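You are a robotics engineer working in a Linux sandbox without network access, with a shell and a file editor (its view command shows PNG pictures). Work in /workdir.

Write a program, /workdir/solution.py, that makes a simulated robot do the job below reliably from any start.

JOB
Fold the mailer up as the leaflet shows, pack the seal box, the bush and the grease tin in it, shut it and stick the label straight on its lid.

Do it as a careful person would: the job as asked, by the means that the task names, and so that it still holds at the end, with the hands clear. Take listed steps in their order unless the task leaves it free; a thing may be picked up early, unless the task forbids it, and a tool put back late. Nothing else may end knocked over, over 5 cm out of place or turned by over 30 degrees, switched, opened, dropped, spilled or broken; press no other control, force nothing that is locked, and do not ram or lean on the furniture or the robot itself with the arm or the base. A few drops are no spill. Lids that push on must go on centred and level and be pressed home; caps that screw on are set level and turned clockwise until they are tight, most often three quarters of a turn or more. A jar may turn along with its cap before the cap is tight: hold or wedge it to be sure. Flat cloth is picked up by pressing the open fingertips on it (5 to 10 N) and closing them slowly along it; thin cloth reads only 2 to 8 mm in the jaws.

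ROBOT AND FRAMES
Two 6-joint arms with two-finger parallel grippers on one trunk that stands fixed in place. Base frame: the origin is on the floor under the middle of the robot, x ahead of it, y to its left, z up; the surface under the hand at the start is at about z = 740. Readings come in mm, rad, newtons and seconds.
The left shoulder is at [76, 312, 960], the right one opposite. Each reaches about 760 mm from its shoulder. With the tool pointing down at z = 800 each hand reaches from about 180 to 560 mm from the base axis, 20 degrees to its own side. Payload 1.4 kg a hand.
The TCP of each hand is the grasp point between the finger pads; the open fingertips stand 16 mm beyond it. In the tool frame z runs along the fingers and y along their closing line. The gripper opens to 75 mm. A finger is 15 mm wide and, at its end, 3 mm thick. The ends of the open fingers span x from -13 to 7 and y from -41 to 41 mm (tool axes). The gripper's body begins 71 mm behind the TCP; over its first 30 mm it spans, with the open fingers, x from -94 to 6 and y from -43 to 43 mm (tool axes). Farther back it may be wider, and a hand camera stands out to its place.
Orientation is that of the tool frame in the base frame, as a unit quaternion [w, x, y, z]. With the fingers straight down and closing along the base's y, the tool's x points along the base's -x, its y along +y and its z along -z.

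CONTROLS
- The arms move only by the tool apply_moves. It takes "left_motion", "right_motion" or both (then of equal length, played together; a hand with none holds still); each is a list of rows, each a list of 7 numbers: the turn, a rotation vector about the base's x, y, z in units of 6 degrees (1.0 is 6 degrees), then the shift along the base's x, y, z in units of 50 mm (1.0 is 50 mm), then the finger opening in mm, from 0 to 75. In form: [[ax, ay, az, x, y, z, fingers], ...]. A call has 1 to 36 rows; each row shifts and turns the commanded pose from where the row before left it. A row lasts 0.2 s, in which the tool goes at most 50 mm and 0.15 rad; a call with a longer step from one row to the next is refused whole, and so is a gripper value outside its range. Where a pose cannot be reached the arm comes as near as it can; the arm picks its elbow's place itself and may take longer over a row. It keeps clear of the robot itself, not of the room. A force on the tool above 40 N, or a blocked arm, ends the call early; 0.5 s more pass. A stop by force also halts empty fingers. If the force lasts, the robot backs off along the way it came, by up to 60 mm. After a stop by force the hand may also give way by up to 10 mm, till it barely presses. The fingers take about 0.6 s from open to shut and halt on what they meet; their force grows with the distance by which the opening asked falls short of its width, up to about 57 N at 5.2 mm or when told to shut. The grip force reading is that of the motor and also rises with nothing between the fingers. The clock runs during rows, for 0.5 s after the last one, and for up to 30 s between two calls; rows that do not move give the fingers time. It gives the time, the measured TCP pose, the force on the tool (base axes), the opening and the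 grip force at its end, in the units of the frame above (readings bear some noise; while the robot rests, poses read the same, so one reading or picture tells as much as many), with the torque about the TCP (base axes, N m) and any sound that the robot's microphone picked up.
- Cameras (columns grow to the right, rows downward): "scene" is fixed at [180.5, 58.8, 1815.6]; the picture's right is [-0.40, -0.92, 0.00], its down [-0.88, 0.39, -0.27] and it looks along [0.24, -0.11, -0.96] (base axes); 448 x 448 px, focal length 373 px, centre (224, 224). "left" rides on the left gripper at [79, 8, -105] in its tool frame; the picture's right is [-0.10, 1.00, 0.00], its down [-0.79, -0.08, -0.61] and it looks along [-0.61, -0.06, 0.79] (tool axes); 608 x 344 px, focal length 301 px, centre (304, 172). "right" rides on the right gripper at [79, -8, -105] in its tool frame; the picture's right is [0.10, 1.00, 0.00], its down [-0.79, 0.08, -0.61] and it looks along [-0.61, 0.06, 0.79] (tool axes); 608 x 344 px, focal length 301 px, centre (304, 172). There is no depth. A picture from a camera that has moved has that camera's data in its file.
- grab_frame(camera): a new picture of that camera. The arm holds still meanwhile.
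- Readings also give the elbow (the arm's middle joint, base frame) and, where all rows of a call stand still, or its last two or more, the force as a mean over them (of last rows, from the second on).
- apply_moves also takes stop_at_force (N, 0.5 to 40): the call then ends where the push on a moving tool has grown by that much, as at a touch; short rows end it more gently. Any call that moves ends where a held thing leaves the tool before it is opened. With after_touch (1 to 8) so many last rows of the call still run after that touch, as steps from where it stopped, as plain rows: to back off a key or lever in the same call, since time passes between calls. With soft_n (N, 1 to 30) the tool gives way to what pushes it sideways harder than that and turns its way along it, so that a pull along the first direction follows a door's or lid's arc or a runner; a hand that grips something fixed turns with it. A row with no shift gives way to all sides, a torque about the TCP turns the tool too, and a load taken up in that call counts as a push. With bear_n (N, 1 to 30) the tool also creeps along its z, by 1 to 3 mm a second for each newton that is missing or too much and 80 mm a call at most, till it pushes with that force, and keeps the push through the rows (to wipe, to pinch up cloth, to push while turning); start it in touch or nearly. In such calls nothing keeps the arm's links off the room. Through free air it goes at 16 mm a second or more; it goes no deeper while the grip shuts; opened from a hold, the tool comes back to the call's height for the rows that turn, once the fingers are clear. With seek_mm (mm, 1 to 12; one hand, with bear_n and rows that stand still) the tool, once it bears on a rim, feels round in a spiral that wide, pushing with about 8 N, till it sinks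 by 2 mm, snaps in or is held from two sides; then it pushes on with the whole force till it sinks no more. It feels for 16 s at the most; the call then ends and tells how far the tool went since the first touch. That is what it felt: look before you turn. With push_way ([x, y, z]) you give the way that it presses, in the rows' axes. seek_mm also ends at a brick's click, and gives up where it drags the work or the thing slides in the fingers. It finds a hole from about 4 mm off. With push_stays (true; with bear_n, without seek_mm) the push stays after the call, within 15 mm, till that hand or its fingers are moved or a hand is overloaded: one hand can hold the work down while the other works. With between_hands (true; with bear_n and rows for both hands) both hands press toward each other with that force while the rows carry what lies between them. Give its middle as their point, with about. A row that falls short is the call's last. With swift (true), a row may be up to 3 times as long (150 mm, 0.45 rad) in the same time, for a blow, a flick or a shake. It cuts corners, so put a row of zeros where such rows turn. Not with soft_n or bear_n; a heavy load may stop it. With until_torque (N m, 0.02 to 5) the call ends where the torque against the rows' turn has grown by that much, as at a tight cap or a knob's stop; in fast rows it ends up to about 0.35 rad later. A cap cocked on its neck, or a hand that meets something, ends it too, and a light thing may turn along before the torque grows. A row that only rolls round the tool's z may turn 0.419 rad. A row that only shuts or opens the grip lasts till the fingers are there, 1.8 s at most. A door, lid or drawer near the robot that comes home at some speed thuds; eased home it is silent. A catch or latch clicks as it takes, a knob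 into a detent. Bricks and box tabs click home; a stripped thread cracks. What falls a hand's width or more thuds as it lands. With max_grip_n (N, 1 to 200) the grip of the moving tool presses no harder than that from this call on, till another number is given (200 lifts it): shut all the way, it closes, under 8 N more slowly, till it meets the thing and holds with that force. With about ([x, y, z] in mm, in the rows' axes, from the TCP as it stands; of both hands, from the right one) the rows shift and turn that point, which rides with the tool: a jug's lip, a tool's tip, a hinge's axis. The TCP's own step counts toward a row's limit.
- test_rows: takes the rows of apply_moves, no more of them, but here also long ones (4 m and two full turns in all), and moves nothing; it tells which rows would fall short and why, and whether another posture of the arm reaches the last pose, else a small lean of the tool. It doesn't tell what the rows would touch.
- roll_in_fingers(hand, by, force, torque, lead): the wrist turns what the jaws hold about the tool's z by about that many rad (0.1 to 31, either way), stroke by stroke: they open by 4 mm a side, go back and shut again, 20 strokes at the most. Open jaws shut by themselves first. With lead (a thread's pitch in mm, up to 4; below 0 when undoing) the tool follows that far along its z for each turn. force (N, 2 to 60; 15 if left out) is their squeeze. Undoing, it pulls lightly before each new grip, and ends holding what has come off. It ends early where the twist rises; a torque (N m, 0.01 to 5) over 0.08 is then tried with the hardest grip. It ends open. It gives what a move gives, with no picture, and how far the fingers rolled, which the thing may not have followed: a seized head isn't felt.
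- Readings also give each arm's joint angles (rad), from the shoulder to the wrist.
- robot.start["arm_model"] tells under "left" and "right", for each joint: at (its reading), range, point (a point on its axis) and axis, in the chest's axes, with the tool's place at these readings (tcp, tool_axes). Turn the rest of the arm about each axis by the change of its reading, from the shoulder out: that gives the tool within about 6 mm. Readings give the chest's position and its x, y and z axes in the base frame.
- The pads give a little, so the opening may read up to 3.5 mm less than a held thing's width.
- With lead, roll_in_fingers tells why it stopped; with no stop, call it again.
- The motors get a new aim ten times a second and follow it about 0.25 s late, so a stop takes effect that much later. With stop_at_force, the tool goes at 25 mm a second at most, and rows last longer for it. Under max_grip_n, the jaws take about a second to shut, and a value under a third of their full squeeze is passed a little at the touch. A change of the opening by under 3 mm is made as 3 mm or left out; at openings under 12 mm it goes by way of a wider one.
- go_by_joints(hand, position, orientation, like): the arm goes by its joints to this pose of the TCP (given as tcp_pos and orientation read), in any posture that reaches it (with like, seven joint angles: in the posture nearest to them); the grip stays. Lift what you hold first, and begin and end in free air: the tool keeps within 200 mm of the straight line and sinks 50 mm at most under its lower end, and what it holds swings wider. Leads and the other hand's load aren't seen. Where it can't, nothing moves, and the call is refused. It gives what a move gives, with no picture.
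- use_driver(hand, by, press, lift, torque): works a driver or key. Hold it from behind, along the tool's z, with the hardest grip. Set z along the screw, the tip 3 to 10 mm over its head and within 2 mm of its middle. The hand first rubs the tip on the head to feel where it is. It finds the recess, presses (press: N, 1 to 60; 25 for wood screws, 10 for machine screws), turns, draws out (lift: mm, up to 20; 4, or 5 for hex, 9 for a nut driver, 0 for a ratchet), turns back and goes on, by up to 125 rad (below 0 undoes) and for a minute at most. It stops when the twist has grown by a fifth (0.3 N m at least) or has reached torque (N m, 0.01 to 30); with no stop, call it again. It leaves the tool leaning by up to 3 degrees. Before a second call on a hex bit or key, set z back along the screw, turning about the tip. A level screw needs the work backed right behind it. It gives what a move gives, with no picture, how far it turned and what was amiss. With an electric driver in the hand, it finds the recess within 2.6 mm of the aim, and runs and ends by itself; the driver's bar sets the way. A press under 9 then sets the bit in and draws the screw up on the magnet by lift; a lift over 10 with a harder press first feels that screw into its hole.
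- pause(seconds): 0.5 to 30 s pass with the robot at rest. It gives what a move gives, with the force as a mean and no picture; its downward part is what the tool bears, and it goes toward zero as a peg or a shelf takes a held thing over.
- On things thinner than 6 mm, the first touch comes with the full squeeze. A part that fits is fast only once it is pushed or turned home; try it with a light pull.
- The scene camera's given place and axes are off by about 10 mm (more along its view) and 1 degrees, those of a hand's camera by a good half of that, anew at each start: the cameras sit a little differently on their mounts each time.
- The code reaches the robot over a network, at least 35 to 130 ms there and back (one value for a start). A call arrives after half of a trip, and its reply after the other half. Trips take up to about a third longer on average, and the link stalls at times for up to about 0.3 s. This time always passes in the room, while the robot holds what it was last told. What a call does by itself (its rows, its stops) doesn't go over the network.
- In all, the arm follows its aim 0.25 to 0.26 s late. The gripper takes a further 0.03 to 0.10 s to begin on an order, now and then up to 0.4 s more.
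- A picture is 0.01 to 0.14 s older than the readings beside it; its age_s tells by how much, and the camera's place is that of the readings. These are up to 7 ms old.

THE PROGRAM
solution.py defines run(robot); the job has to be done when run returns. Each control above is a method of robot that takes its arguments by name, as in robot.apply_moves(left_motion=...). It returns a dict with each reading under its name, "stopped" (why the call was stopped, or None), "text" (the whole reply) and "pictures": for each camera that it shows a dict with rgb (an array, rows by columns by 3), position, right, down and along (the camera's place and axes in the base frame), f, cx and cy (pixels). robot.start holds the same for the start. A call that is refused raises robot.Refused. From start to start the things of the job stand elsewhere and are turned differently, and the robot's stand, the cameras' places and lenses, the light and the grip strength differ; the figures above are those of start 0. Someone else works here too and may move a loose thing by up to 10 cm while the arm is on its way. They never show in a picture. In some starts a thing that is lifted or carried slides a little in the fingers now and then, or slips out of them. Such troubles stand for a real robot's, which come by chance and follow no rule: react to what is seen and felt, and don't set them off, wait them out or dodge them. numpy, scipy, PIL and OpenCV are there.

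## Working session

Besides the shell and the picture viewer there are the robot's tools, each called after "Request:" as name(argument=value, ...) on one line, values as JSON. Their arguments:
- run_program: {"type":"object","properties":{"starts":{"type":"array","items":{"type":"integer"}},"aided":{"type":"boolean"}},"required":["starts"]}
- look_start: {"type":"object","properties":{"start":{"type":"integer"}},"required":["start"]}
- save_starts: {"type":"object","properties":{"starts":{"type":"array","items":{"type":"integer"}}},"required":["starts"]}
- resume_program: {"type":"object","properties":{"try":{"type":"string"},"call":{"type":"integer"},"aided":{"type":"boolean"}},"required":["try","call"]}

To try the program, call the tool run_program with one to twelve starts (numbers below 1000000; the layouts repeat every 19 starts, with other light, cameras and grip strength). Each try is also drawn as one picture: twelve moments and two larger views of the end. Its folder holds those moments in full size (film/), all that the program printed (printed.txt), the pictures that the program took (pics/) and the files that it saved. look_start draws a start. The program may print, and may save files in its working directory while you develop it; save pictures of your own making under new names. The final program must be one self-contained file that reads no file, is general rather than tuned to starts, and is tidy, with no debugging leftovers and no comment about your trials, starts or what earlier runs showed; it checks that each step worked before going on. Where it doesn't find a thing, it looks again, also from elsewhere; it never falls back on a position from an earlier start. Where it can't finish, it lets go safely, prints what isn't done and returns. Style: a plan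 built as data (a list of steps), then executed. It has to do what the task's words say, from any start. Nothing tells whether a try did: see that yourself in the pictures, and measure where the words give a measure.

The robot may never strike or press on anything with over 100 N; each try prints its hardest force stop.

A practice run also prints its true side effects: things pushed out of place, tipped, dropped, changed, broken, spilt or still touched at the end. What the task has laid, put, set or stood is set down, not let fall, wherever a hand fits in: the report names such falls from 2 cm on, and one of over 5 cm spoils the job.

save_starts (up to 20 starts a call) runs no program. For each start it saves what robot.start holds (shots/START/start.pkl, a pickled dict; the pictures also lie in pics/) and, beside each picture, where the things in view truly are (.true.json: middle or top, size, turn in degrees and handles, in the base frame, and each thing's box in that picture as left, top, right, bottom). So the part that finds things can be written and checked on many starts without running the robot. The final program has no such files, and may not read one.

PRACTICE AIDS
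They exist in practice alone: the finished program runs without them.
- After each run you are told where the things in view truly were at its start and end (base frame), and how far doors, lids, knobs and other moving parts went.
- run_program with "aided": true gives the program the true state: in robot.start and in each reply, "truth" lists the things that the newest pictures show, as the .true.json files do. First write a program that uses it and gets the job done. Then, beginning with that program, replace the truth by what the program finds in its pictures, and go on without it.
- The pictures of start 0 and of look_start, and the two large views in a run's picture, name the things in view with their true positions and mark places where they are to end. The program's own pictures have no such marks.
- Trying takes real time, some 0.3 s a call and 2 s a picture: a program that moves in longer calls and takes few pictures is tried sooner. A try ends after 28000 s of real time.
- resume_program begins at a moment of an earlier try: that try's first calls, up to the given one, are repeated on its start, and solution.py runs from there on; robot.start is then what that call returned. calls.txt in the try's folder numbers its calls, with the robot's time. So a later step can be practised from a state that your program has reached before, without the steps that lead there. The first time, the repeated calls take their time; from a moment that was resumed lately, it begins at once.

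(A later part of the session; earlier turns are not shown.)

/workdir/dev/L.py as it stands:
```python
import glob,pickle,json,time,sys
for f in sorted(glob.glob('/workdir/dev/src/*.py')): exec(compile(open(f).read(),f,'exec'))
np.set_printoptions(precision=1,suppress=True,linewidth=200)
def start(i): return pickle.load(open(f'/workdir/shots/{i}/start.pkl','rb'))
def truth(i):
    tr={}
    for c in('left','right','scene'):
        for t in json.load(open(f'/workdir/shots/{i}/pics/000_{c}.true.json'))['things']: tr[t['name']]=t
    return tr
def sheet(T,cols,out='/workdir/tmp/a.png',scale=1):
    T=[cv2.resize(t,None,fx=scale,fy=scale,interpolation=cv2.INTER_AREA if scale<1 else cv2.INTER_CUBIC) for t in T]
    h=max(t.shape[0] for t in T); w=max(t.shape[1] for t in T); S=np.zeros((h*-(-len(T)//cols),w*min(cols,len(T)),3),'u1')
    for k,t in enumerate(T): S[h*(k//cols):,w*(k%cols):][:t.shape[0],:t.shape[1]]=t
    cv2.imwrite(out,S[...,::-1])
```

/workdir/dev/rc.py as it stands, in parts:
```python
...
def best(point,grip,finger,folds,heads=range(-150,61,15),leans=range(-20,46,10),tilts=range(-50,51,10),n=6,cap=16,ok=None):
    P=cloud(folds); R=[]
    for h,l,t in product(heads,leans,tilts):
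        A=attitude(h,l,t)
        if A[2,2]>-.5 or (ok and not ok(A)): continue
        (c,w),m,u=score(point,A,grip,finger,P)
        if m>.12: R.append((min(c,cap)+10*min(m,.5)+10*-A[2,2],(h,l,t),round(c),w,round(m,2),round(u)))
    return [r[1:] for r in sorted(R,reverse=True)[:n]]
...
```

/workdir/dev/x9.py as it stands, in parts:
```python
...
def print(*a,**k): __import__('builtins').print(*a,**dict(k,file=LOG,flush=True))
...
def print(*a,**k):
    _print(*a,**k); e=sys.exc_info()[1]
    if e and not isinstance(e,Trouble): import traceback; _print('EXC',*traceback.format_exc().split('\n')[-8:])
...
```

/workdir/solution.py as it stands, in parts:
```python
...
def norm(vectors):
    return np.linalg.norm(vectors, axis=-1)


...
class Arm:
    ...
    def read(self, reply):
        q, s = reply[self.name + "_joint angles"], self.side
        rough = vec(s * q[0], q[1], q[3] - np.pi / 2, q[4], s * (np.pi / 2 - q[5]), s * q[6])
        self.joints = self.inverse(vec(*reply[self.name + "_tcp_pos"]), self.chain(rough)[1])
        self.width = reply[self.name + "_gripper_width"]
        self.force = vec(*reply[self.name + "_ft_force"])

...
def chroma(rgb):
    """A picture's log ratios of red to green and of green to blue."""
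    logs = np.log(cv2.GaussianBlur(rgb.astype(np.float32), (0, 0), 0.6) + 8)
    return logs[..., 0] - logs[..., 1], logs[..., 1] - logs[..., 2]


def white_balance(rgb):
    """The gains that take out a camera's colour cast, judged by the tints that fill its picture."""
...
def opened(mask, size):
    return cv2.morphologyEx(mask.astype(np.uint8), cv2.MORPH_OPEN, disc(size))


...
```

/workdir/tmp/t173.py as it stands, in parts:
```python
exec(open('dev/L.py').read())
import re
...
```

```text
truly, at the start (base frame, mm): mailer middle [431.0, 134.0, 741.0], turned -86.0 degrees; seal box middle [308.0, 402.0, 748.0], turned -155.0 degrees; mailer inside top [435.0, 135.0, 743.0], turned -86.0 degrees; bush middle [572.0, 328.0, 749.0], turned 164.0 degrees; grease tin middle [525.0, 404.0, 749.0], turned -95.0 degrees; label middle [466.0, -234.0, 815.0], turned -88.0 degrees; mailer right front ear middle [357.0, 18.0, 741.0], turned to -0.0 degrees (shut 90.0, open 0.0); mailer front wall middle [348.0, 128.0, 741.0], turned to 0.0 degrees (shut 90.0, open 0.0); mailer right wall top middle [442.0, -19.0, 741.0], turned to 0.0 degrees (shut 90.0, open 0.0); mailer right outer wall middle [440.0, 14.0, 741.0], turned to -0.0 degrees (shut 90.0, open 0.0); mailer right inner wall middle [445.0, -51.0, 741.0], turned to 0.0 degrees (shut 90.0, open 0.0); mailer left front ear middle [341.0, 239.0, 741.0], turned to -0.0 degrees (shut 90.0, open 0.0); mailer left inner wall middle [417.0, 320.0, 741.0], turned to 0.0 degrees (shut 90.0, open 0.0); mailer left wall top middle [420.0, 287.0, 741.0], turned to 0.0 degrees (shut 90.0, open 0.0); mailer left outer wall middle [422.0, 255.0, 741.0], turned to -0.0 degrees (shut 90.0, open 0.0); mailer left back ear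 middle [505.0, 251.0, 741.0], turned to 0.0 degrees (shut 90.0, open 0.0)
truly, at the end (base frame, mm): label middle [422.0, 87.0, 800.0], turned -76.0 degrees; mailer left wall top middle [400.0, 189.0, 801.0], turned to 82.5 degrees (shut 90.0, open 0.0); mailer left outer wall middle [399.0, 192.0, 771.0], turned to 89.6 degrees (shut 90.0, open 0.0); mailer left inner wall middle [401.0, 185.0, 772.0], turned to 96.8 degrees (shut 90.0, open 0.0); mailer left lid wing middle [403.0, 180.0, 777.0], turned to 93.8 degrees (shut 90.0, open 0.0); label feeder middle [504.0, -233.0, 777.0], turned -88.0 degrees; mailer lid middle [422.0, 104.0, 798.0], turned to 91.5 degrees (shut 90.0, open 0.0); mailer front wall middle [369.0, 90.0, 771.0], turned to 89.4 degrees (shut 90.0, open 0.0); mailer tuck flap middle [372.0, 91.0, 770.0], turned to 88.1 degrees (shut 90.0, open 0.0); mailer back wall middle [474.0, 117.0, 771.0], turned to 91.0 degrees (shut 90.0, open 0.0); mailer right wall top middle [444.0, 19.0, 801.0], turned to 76.7 degrees (shut 90.0, open 0.0); mailer right inner wall middle [443.0, 23.0, 773.0], turned to 102.4 degrees (shut 90.0, open 0.0); mailer right outer wall middle [445.0, 16.0, 771.0], turned to 89.7 degrees (shut 90.0, open 0.0)
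truly, parts that move: mailer right front ear turns from 90 (shut) to 0 (open) degrees: -0 at the start, -0 to 165.5 on the way, 89.6 at the end; mailer front wall turns from 90 (shut) to 0 (open) degrees: 0 at the start, 0 to 128.1 on the way, 89.4 at the end; mailer right wall top turns from 90 (shut) to 0 (open) degrees: 0 at the start, -0.3 to 82 on the way, 76.7 at the end; mailer right outer wall turns from 90 (shut) to 0 (open) degrees: -0 at the start, -0 to 91.3 on the way, 89.7 at the end; mailer right inner wall turns from 90 (shut) to 0 (open) degrees: 0 at the start, 0 to 109.1 on the way, 102.4 at the end; mailer left front ear turns from 90 (shut) to 0 (open) degrees: -0 at the start, -0 to 167.8 on the way, 89.5 at the end; mailer left inner wall turns from 90 (shut) to 0 (open) degrees: 0 at the start, 0 to 107.2 on the way, 96.8 at the end; mailer left wall top turns from 90 (shut) to 0 (open) degrees: 0 at the start, 0 to 98.2 on the way, 82.5 at the end

start 193: the program ran to its end; ended at 1546 s after 752 calls; force stops 0; side effects: none; picture: runs/123_start193/film.png
truly, at the start (base frame, mm): mailer middle [245.0, 94.0, 741.0], turned -115.0 degrees; seal box middle [281.0, 374.0, 748.0], turned 87.0 degrees; mailer inside top [248.0, 93.0, 743.0], turned -115.0 degrees; bush middle [366.0, 400.0, 749.0], turned -15.0 degrees; grease tin middle [502.0, 329.0, 749.0], turned 42.0 degrees; label middle [472.0, -247.0, 815.0], turned -105.0 degrees; mailer back wall middle [320.0, 59.0, 741.0], turned to -0.0 degrees (shut 90.0, open 0.0); mailer right back ear middle [272.0, -41.0, 741.0], turned to 0.0 degrees (shut 90.0, open 0.0); mailer right outer wall middle [193.0, -15.0, 741.0], turned to -0.0 degrees (shut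 90.0, open 0.0); mailer right wall top middle [179.0, -44.0, 741.0], turned to 0.0 degrees (shut 90.0, open 0.0); mailer lid middle [394.0, 24.0, 741.0], turned to -0.0 degrees (shut 90.0, open 0.0); mailer right lid wing middle [352.0, -68.0, 741.0], turned to 0.0 degrees (shut 90.0, open 0.0); mailer front wall middle [169.0, 130.0, 741.0], turned to 0.0 degrees (shut 90.0, open 0.0); mailer right inner wall middle [165.0, -74.0, 741.0], turned to 0.0 degrees (shut 90.0, open 0.0); mailer left back ear middle [366.0, 160.0, 741.0], turned to 0.0 degrees (shut 90.0, open 0.0); mailer left outer wall middle [296.0, 203.0, 741.0], turned to -0.0 degrees (shut 90.0, open 0.0)
truly, at the end (base frame, mm): label middle [461.0, 42.0, 801.0], turned -77.0 degrees; mailer left wall top middle [433.0, 156.0, 801.0], turned to 82.4 degrees (shut 90.0, open 0.0); label feeder middle [509.0, -257.0, 777.0], turned -105.0 degrees; mailer left outer wall middle [432.0, 159.0, 771.0], turned to 89.6 degrees (shut 90.0, open 0.0); mailer left inner wall middle [434.0, 152.0, 772.0], turned to 96.9 degrees (shut 90.0, open 0.0); mailer left lid wing middle [436.0, 147.0, 777.0], turned to 92.6 degrees (shut 90.0, open 0.0); mailer lid middle [454.0, 70.0, 798.0], turned to 91.5 degrees (shut 90.0, open 0.0); mailer front wall middle [400.0, 58.0, 771.0], turned to 89.4 degrees (shut 90.0, open 0.0); mailer tuck flap middle [403.0, 59.0, 770.0], turned to 88.1 degrees (shut 90.0, open 0.0); mailer back wall middle [505.0, 83.0, 771.0], turned to 91.0 degrees (shut 90.0, open 0.0); mailer right wall top middle [473.0, -15.0, 801.0], turned to 78.7 degrees (shut 90.0, open 0.0); mailer right outer wall middle [474.0, -18.0, 771.0], turned to 89.6 degrees (shut 90.0, open 0.0); mailer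 right inner wall middle [472.0, -11.0, 773.0], turned to 100.5 degrees (shut 90.0, open 0.0)
truly, parts that move: mailer back wall turns from 90 (shut) to 0 (open) degrees: -0 at the start, -0 to 138.8 on the way, 91 at the end; mailer right back ear turns from 90 (shut) to 0 (open) degrees: 0 at the start, -6.2 to 170 on the way, 89.5 at the end; mailer right outer wall turns from 90 (shut) to 0 (open) degrees: -0 at the start, -0 to 90.8 on the way, 89.6 at the end; mailer right wall top turns from 90 (shut) to 0 (open) degrees: 0 at the start, -0.1 to 86.4 on the way, 78.7 at the end; mailer lid turns from 90 (shut) to 0 (open) degrees: -0 at the start, -37.8 to 91.5 on the way, 91.5 at the end; mailer right lid wing turns from 90 (shut) to 0 (open) degrees: 0 at the start, 0 to 161.9 on the way, 92.8 at the end; mailer front wall turns from 90 (shut) to 0 (open) degrees: 0 at the start, 0 to 117 on the way, 89.4 at the end; mailer right inner wall turns from 90 (shut) to 0 (open) degrees: 0 at the start, 0 to 108.1 on the way, 100.5 at the end

start 194: the program ran to its end; ended at 1336 s after 638 calls; force stops 0; side effects: none; picture: runs/123_start194/film.png
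truly, at the start (base frame, mm): mailer middle [431.0, 57.0, 741.0], turned -80.0 degrees; seal box middle [625.0, 282.0, 748.0], turned -85.0 degrees; mailer inside top [435.0, 58.0, 743.0], turned -80.0 degrees; bush middle [502.0, 363.0, 749.0], turned -80.0 degrees; grease tin middle [606.0, 395.0, 749.0], turned 91.0 degrees; label middle [601.0, -332.0, 815.0], turned -90.0 degrees; mailer right front ear middle [371.0, -67.0, 741.0], turned to -0.0 degrees (shut 90.0, open 0.0); mailer front wall middle [350.0, 42.0, 741.0], turned to 0.0 degrees (shut 90.0, open 0.0); mailer right outer wall middle [453.0, -61.0, 741.0], turned to -0.0 degrees (shut 90.0, open 0.0); mailer right wall top middle [459.0, -94.0, 741.0], turned to 0.0 degrees (shut 90.0, open 0.0); mailer left front ear middle [330.0, 151.0, 741.0], turned to -0.0 degrees (shut 90.0, open 0.0); mailer right inner wall middle [465.0, -125.0, 741.0], turned to 0.0 degrees (shut 90.0, open 0.0); mailer right back ear middle [532.0, -37.0, 741.0], turned to 0.0 degrees (shut 90.0, open 0.0); mailer left outer wall middle [409.0, 176.0, 741.0], turned to -0.0 degrees (shut 90.0, open 0.0); mailer back wall middle [514.0, 72.0, 741.0], turned to -0.0 degrees (shut 90.0, open 0.0); mailer left wall top middle [403.0, 208.0, 741.0], turned to 0.0 degrees (shut 90.0, open 0.0)
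truly, at the end (base frame, mm): label middle [435.0, 7.0, 800.0], turned -80.0 degrees; mailer left wall top middle [410.0, 110.0, 801.0], turned to 82.0 degrees (shut 90.0, open 0.0); mailer left outer wall middle [410.0, 113.0, 771.0], turned to 89.6 degrees (shut 90.0, open 0.0); mailer left inner wall middle [411.0, 106.0, 772.0], turned to 97.2 degrees (shut 90.0, open 0.0); mailer left lid wing middle [413.0, 101.0, 777.0], turned to 92.6 degrees (shut 90.0, open 0.0); mailer right wall top middle [447.0, -62.0, 801.0], turned to 82.7 degrees (shut 90.0, open 0.0); mailer lid middle [429.0, 24.0, 798.0], turned to 91.5 degrees (shut 90.0, open 0.0); mailer right outer wall middle [447.0, -65.0, 771.0], turned to 89.6 degrees (shut 90.0, open 0.0); mailer front wall middle [375.0, 13.0, 771.0], turned to 89.4 degrees (shut 90.0, open 0.0); mailer tuck flap middle [378.0, 13.0, 770.0], turned to 88.1 degrees (shut 90.0, open 0.0); mailer right inner wall middle [446.0, -58.0, 772.0], turned to 96.5 degrees (shut 90.0, open 0.0); label feeder middle [639.0, -333.0, 777.0], turned -90.0 degrees; mailer right lid wing middle [446.0, -53.0, 777.0], turned to 91.7 degrees (shut 90.0, open 0.0); mailer back wall middle [481.0, 35.0, 771.0], turned to 91.0 degrees (shut 90.0, open 0.0)
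truly, parts that move: mailer right front ear turns from 90 (shut) to 0 (open) degrees: -0 at the start, -0 to 163.1 on the way, 89.5 at the end; mailer front wall turns from 90 (shut) to 0 (open) degrees: 0 at the start, 0 to 126.7 on the way, 89.4 at the end; mailer right outer wall turns from 90 (shut) to 0 (open) degrees: -0 at the start, -0.1 to 90.5 on the way, 89.6 at the end; mailer right wall top turns from 90 (shut) to 0 (open) degrees: 0 at the start, -0.2 to 96.1 on the way, 82.7 at the end; mailer left front ear turns from 90 (shut) to 0 (open) degrees: -0 at the start, -0 to 166.3 on the way, 89.5 at the end; mailer right inner wall turns from 90 (shut) to 0 (open) degrees: 0 at the start, 0 to 109.1 on the way, 96.5 at the end; mailer right back ear turns from 90 (shut) to 0 (open) degrees: 0 at the start, -4.7 to 171.5 on the way, 89.5 at the end; mailer left outer wall turns from 90 (shut) to 0 (open) degrees: -0 at the start, -0 to 90.6 on the way, 89.6 at the end
```

```bash
cd /workdir; cmp solution.py runs/123_start194/solution.py && echo "solution.py = the one that ran"; sort -k3 -n tmp/mem.log | head -1; tail -1 tmp/mem.log; for s in 173 174 185 186 187 188 189 190 191 192 193 194; do echo "$s: $(cat runs/123_start$s/printed.txt)"; done; python3 - <<'EOF'
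import numpy as np
D={173:((418,60,-75),(417,73),(394,158),(439,-12)),174:((461,40,-76),(454,60),(431,144),(476,-25)),185:((445,50,-79),(443,74),(426,160),(459,-12)),186:((453,96,-79),(449,118),(430,204),(467,33)),187:((435,68,-77),(433,86),(412,171),(453,1)),188:((450,70,-73),(446,88),(418,171),(472,4)),189:((449,75,-79),(446,93),(427,179),(465,7)),190:((433,21,-78),(429,41),(408,126),(448,-45)),191:((446,47,-75),(435,66),(417,152),(452,-19)),192:((422,87,-76),(422,104),(400,189),(444,19)),193:((461,42,-77),(454,70),(433,156),(473,-15)),194:((435,7,-80),(429,24),(410,110),(447,-62))}
for s,(l,m,a,b) in D.items():
    u=np.subtract(b,a); u=u/np.linalg.norm(u); v=np.array([-u[1],u[0]]); d=np.subtract(l[:2],m)
    print(s,'off u %.1f v %.1f turn %.1f'%(d@u-20,d@v,l[2]-np.degrees(np.arctan2(u[1],u[0]))))
EOF
cat > tmp/inside.py <<'EOF'
exec(open('dev/L.py').read())
T=[]
for s in (173,174,185,186,187,188,189,190,191,192,193,194):
    P=f'runs/123_start{s}/pics/'; F=sorted(glob.glob(P+'*_left.png')+glob.glob(P+'*_right.png'),key=lambda f:int(f.split('/')[-1].split('_')[0]))
    G={c:white_balance(cv2.imread(P+f'000_{c}.png')[...,::-1]) for c in('left','right')}; best=(-1,)
    for f in F[-42:-10]:
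        rgb=(cv2.imread(f)[...,::-1]*G[f.split('_')[-1][:-4]]).clip(0,255).astype('u1'); w,y=chroma(rgb)
        card=((w<-.2)&(y<-.2)).astype('u1'); near=cv2.blur(card.astype('f4'),(91,91))>.4
        g=opened((w<-.2)&(y>.05)&near,3); b=opened((w>-.08)&(y>.44)&near,2); sc=min(g.sum(),2*b.sum())
        if sc>best[0]: best=(sc,f,rgb,np.median(np.argwhere(g),0) if g.any() else (172,304))
    _,f,rgb,(r,c)=best; r=int(np.clip(r,80,264)); c=int(np.clip(c,105,503))
    t=cv2.resize((255*(rgb[r-80:r+80,c-105:c+105][::-1,::-1]/255)**.7).astype('u1'),None,fx=1.5,fy=1.5); cv2.putText(t,f'{s} {f.split("/")[-1][:5]}',(2,14),0,.5,(255,255,0)); T.append(t)
sheet(T,4)
EOF
python3 tmp/inside.py
```

```text
solution.py = the one that ran
10:03:41 MemAvailable: 1228028 kB oom_kill 2
10:51:45 MemAvailable: 3689672 kB oom_kill 2
173: 
174: 
185: 
186: shut the lid: the finger has slipped off the tuck flap
187: shut the lid: the finger has slipped off the tuck flap
188: 
189: 
190: 
191: 
192: 
193: 
194: 
173 off u -7.2 v -2.4 turn 0.2
174 off u 1.1 v 1.6 turn -0.9
185 off u 3.9 v -2.6 turn 0.1
186 off u 2.3 v -0.7 turn -1.2
187 off u -2.0 v -2.3 turn -0.6
188 off u -1.6 v -1.7 turn -0.9
189 off u -1.8 v -1.0 turn -1.5
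190 off u 0.4 v -0.7 turn -1.2
191 off u 0.8 v 7.0 turn 3.4
192 off u -3.5 v -4.3 turn -0.5
193 off u 8.9 v 0.4 turn -0.2
194 off u -2.1 v 2.3 turn -2.1
```

View /workdir/tmp/a.png

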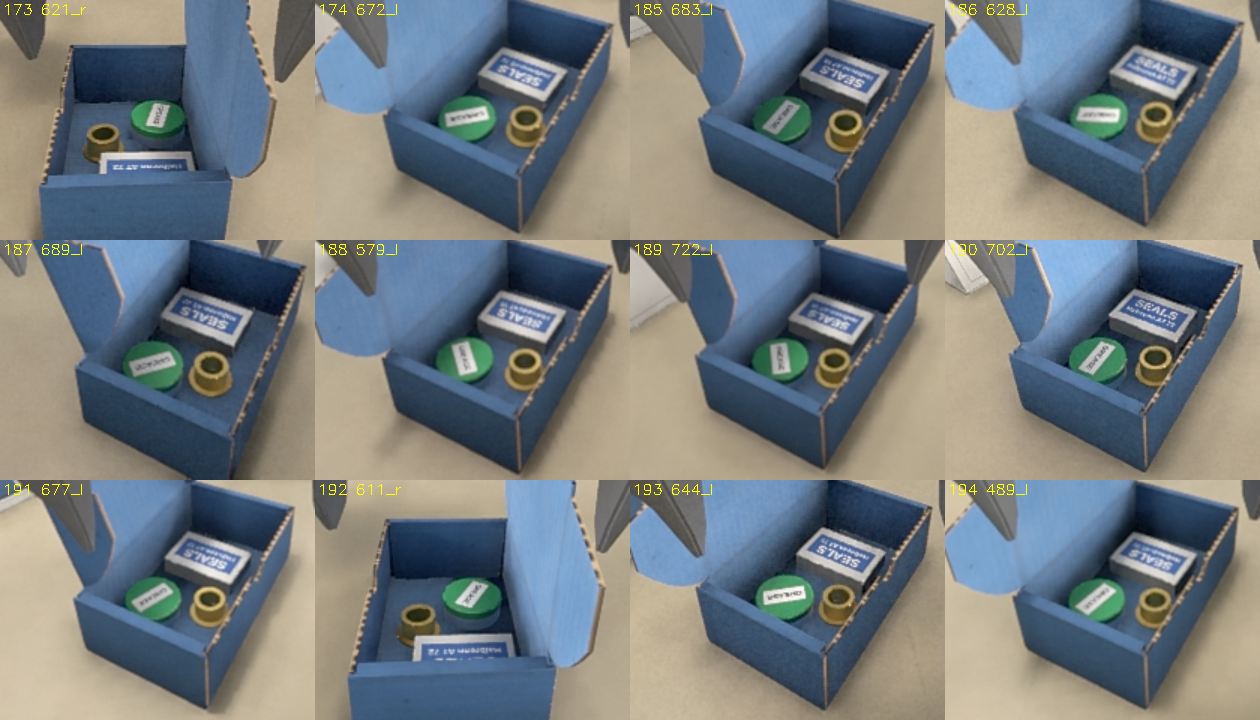

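View /workdir/runs/123_start191/film.png

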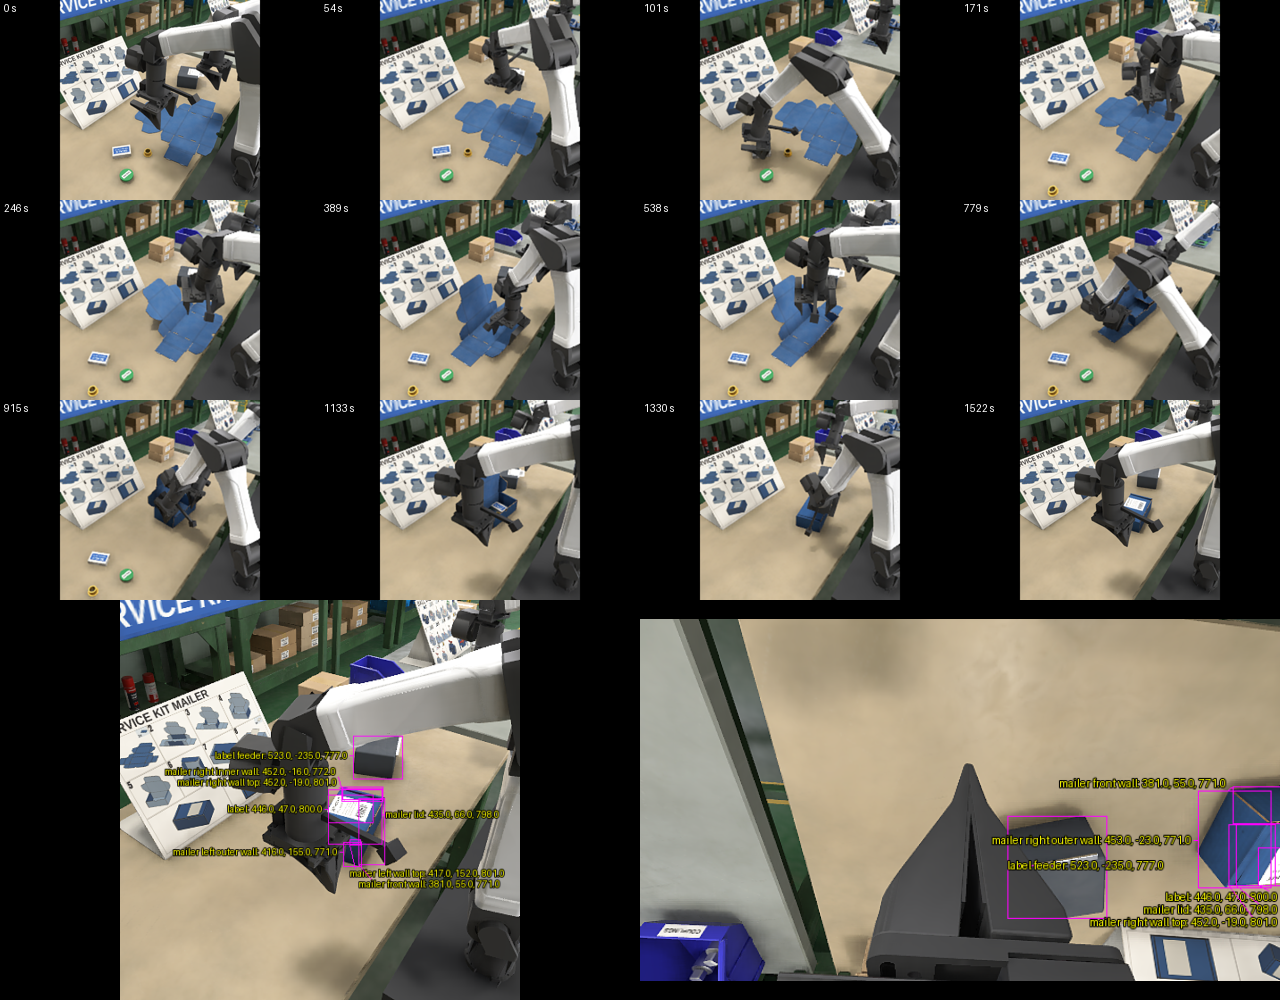

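```bash
cd /workdir; cat > tmp/lastlab.py <<'EOF'
exec(open('dev/L.py').read())
T=[]
for s in (173,174,185,186,187,188,189,190,191,192,193,194):
    f=sorted(glob.glob(f'runs/123_start{s}/pics/*_left.png'),key=lambda f:int(f.split('/')[-1].split('_')[0]))[-1]
    rgb=cv2.imread(f)[::-1,::-1,::-1]
    t=cv2.resize(rgb[70:270,190:430].copy(),None,fx=1.35,fy=1.35); cv2.putText(t,str(s),(2,14),0,.5,(255,255,0)); T.append(t)
sheet(T,4)
EOF
python3 tmp/lastlab.py; grep -nEi "truth|open\(|pickle|imwrite|debug|trial|start [0-9]|TODO" solution.py; grep -n "print(" solution.py; python3 - <<'EOF'
import ast,re
s=open('solution.py').read(); t=ast.parse(s)
names=[n.name for n in ast.walk(t) if isinstance(n,(ast.FunctionDef,ast.ClassDef))]+[a.asname or a.name for n in t.body if isinstance(n,(ast.Import,ast.ImportFrom)) for a in n.names]+[x.id for n in t.body if isinstance(n,ast.Assign) for g in n.targets for x in ast.walk(g) if isinstance(x,ast.Name)]
print('unused:',[n for n in set(names) if len(re.findall(r'\b'+n+r'\b',s))<2])
EOF
```

```text
2567:        print(f"{title}: {trouble}")
2630:        print(f"Stopped: {trouble}. Not done: {'; '.join(step.title for step in to_do)}.")
unused: ['run']
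```

View /workdir/tmp/a.png

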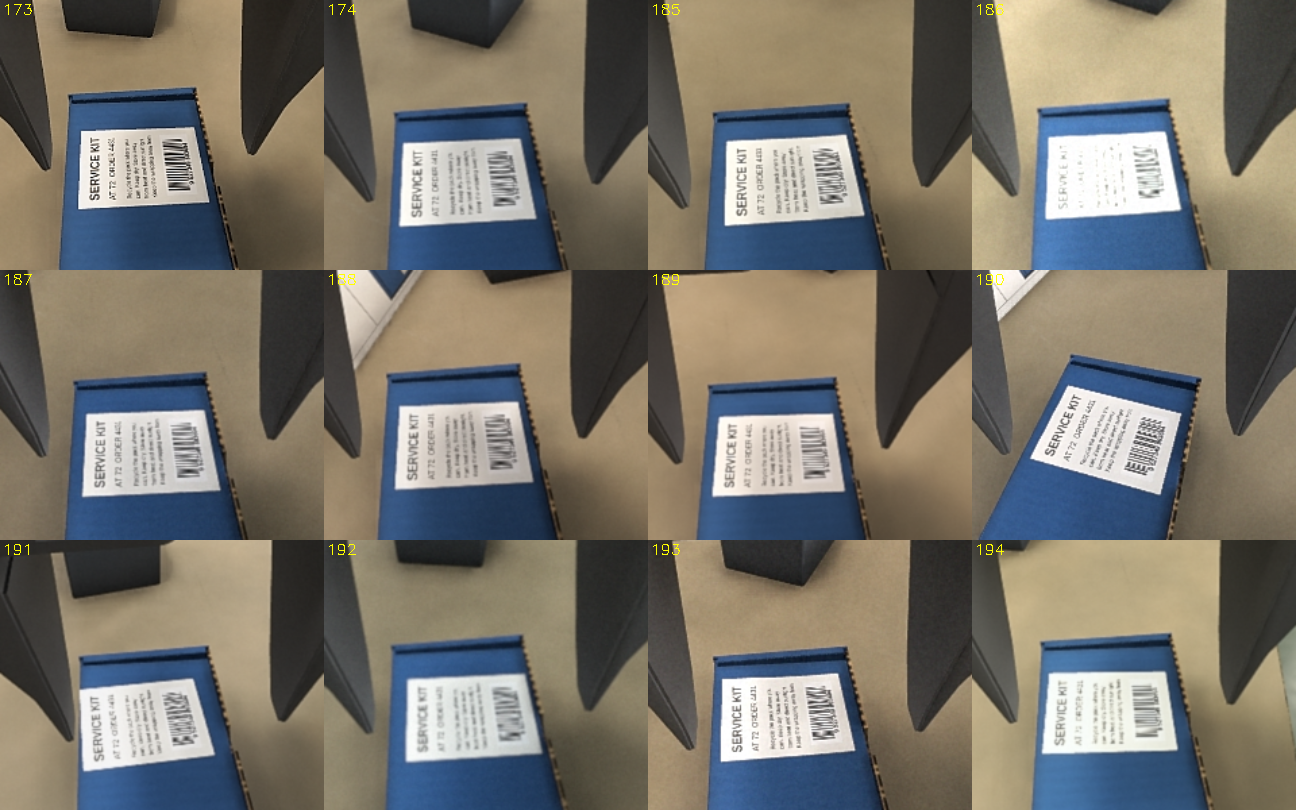

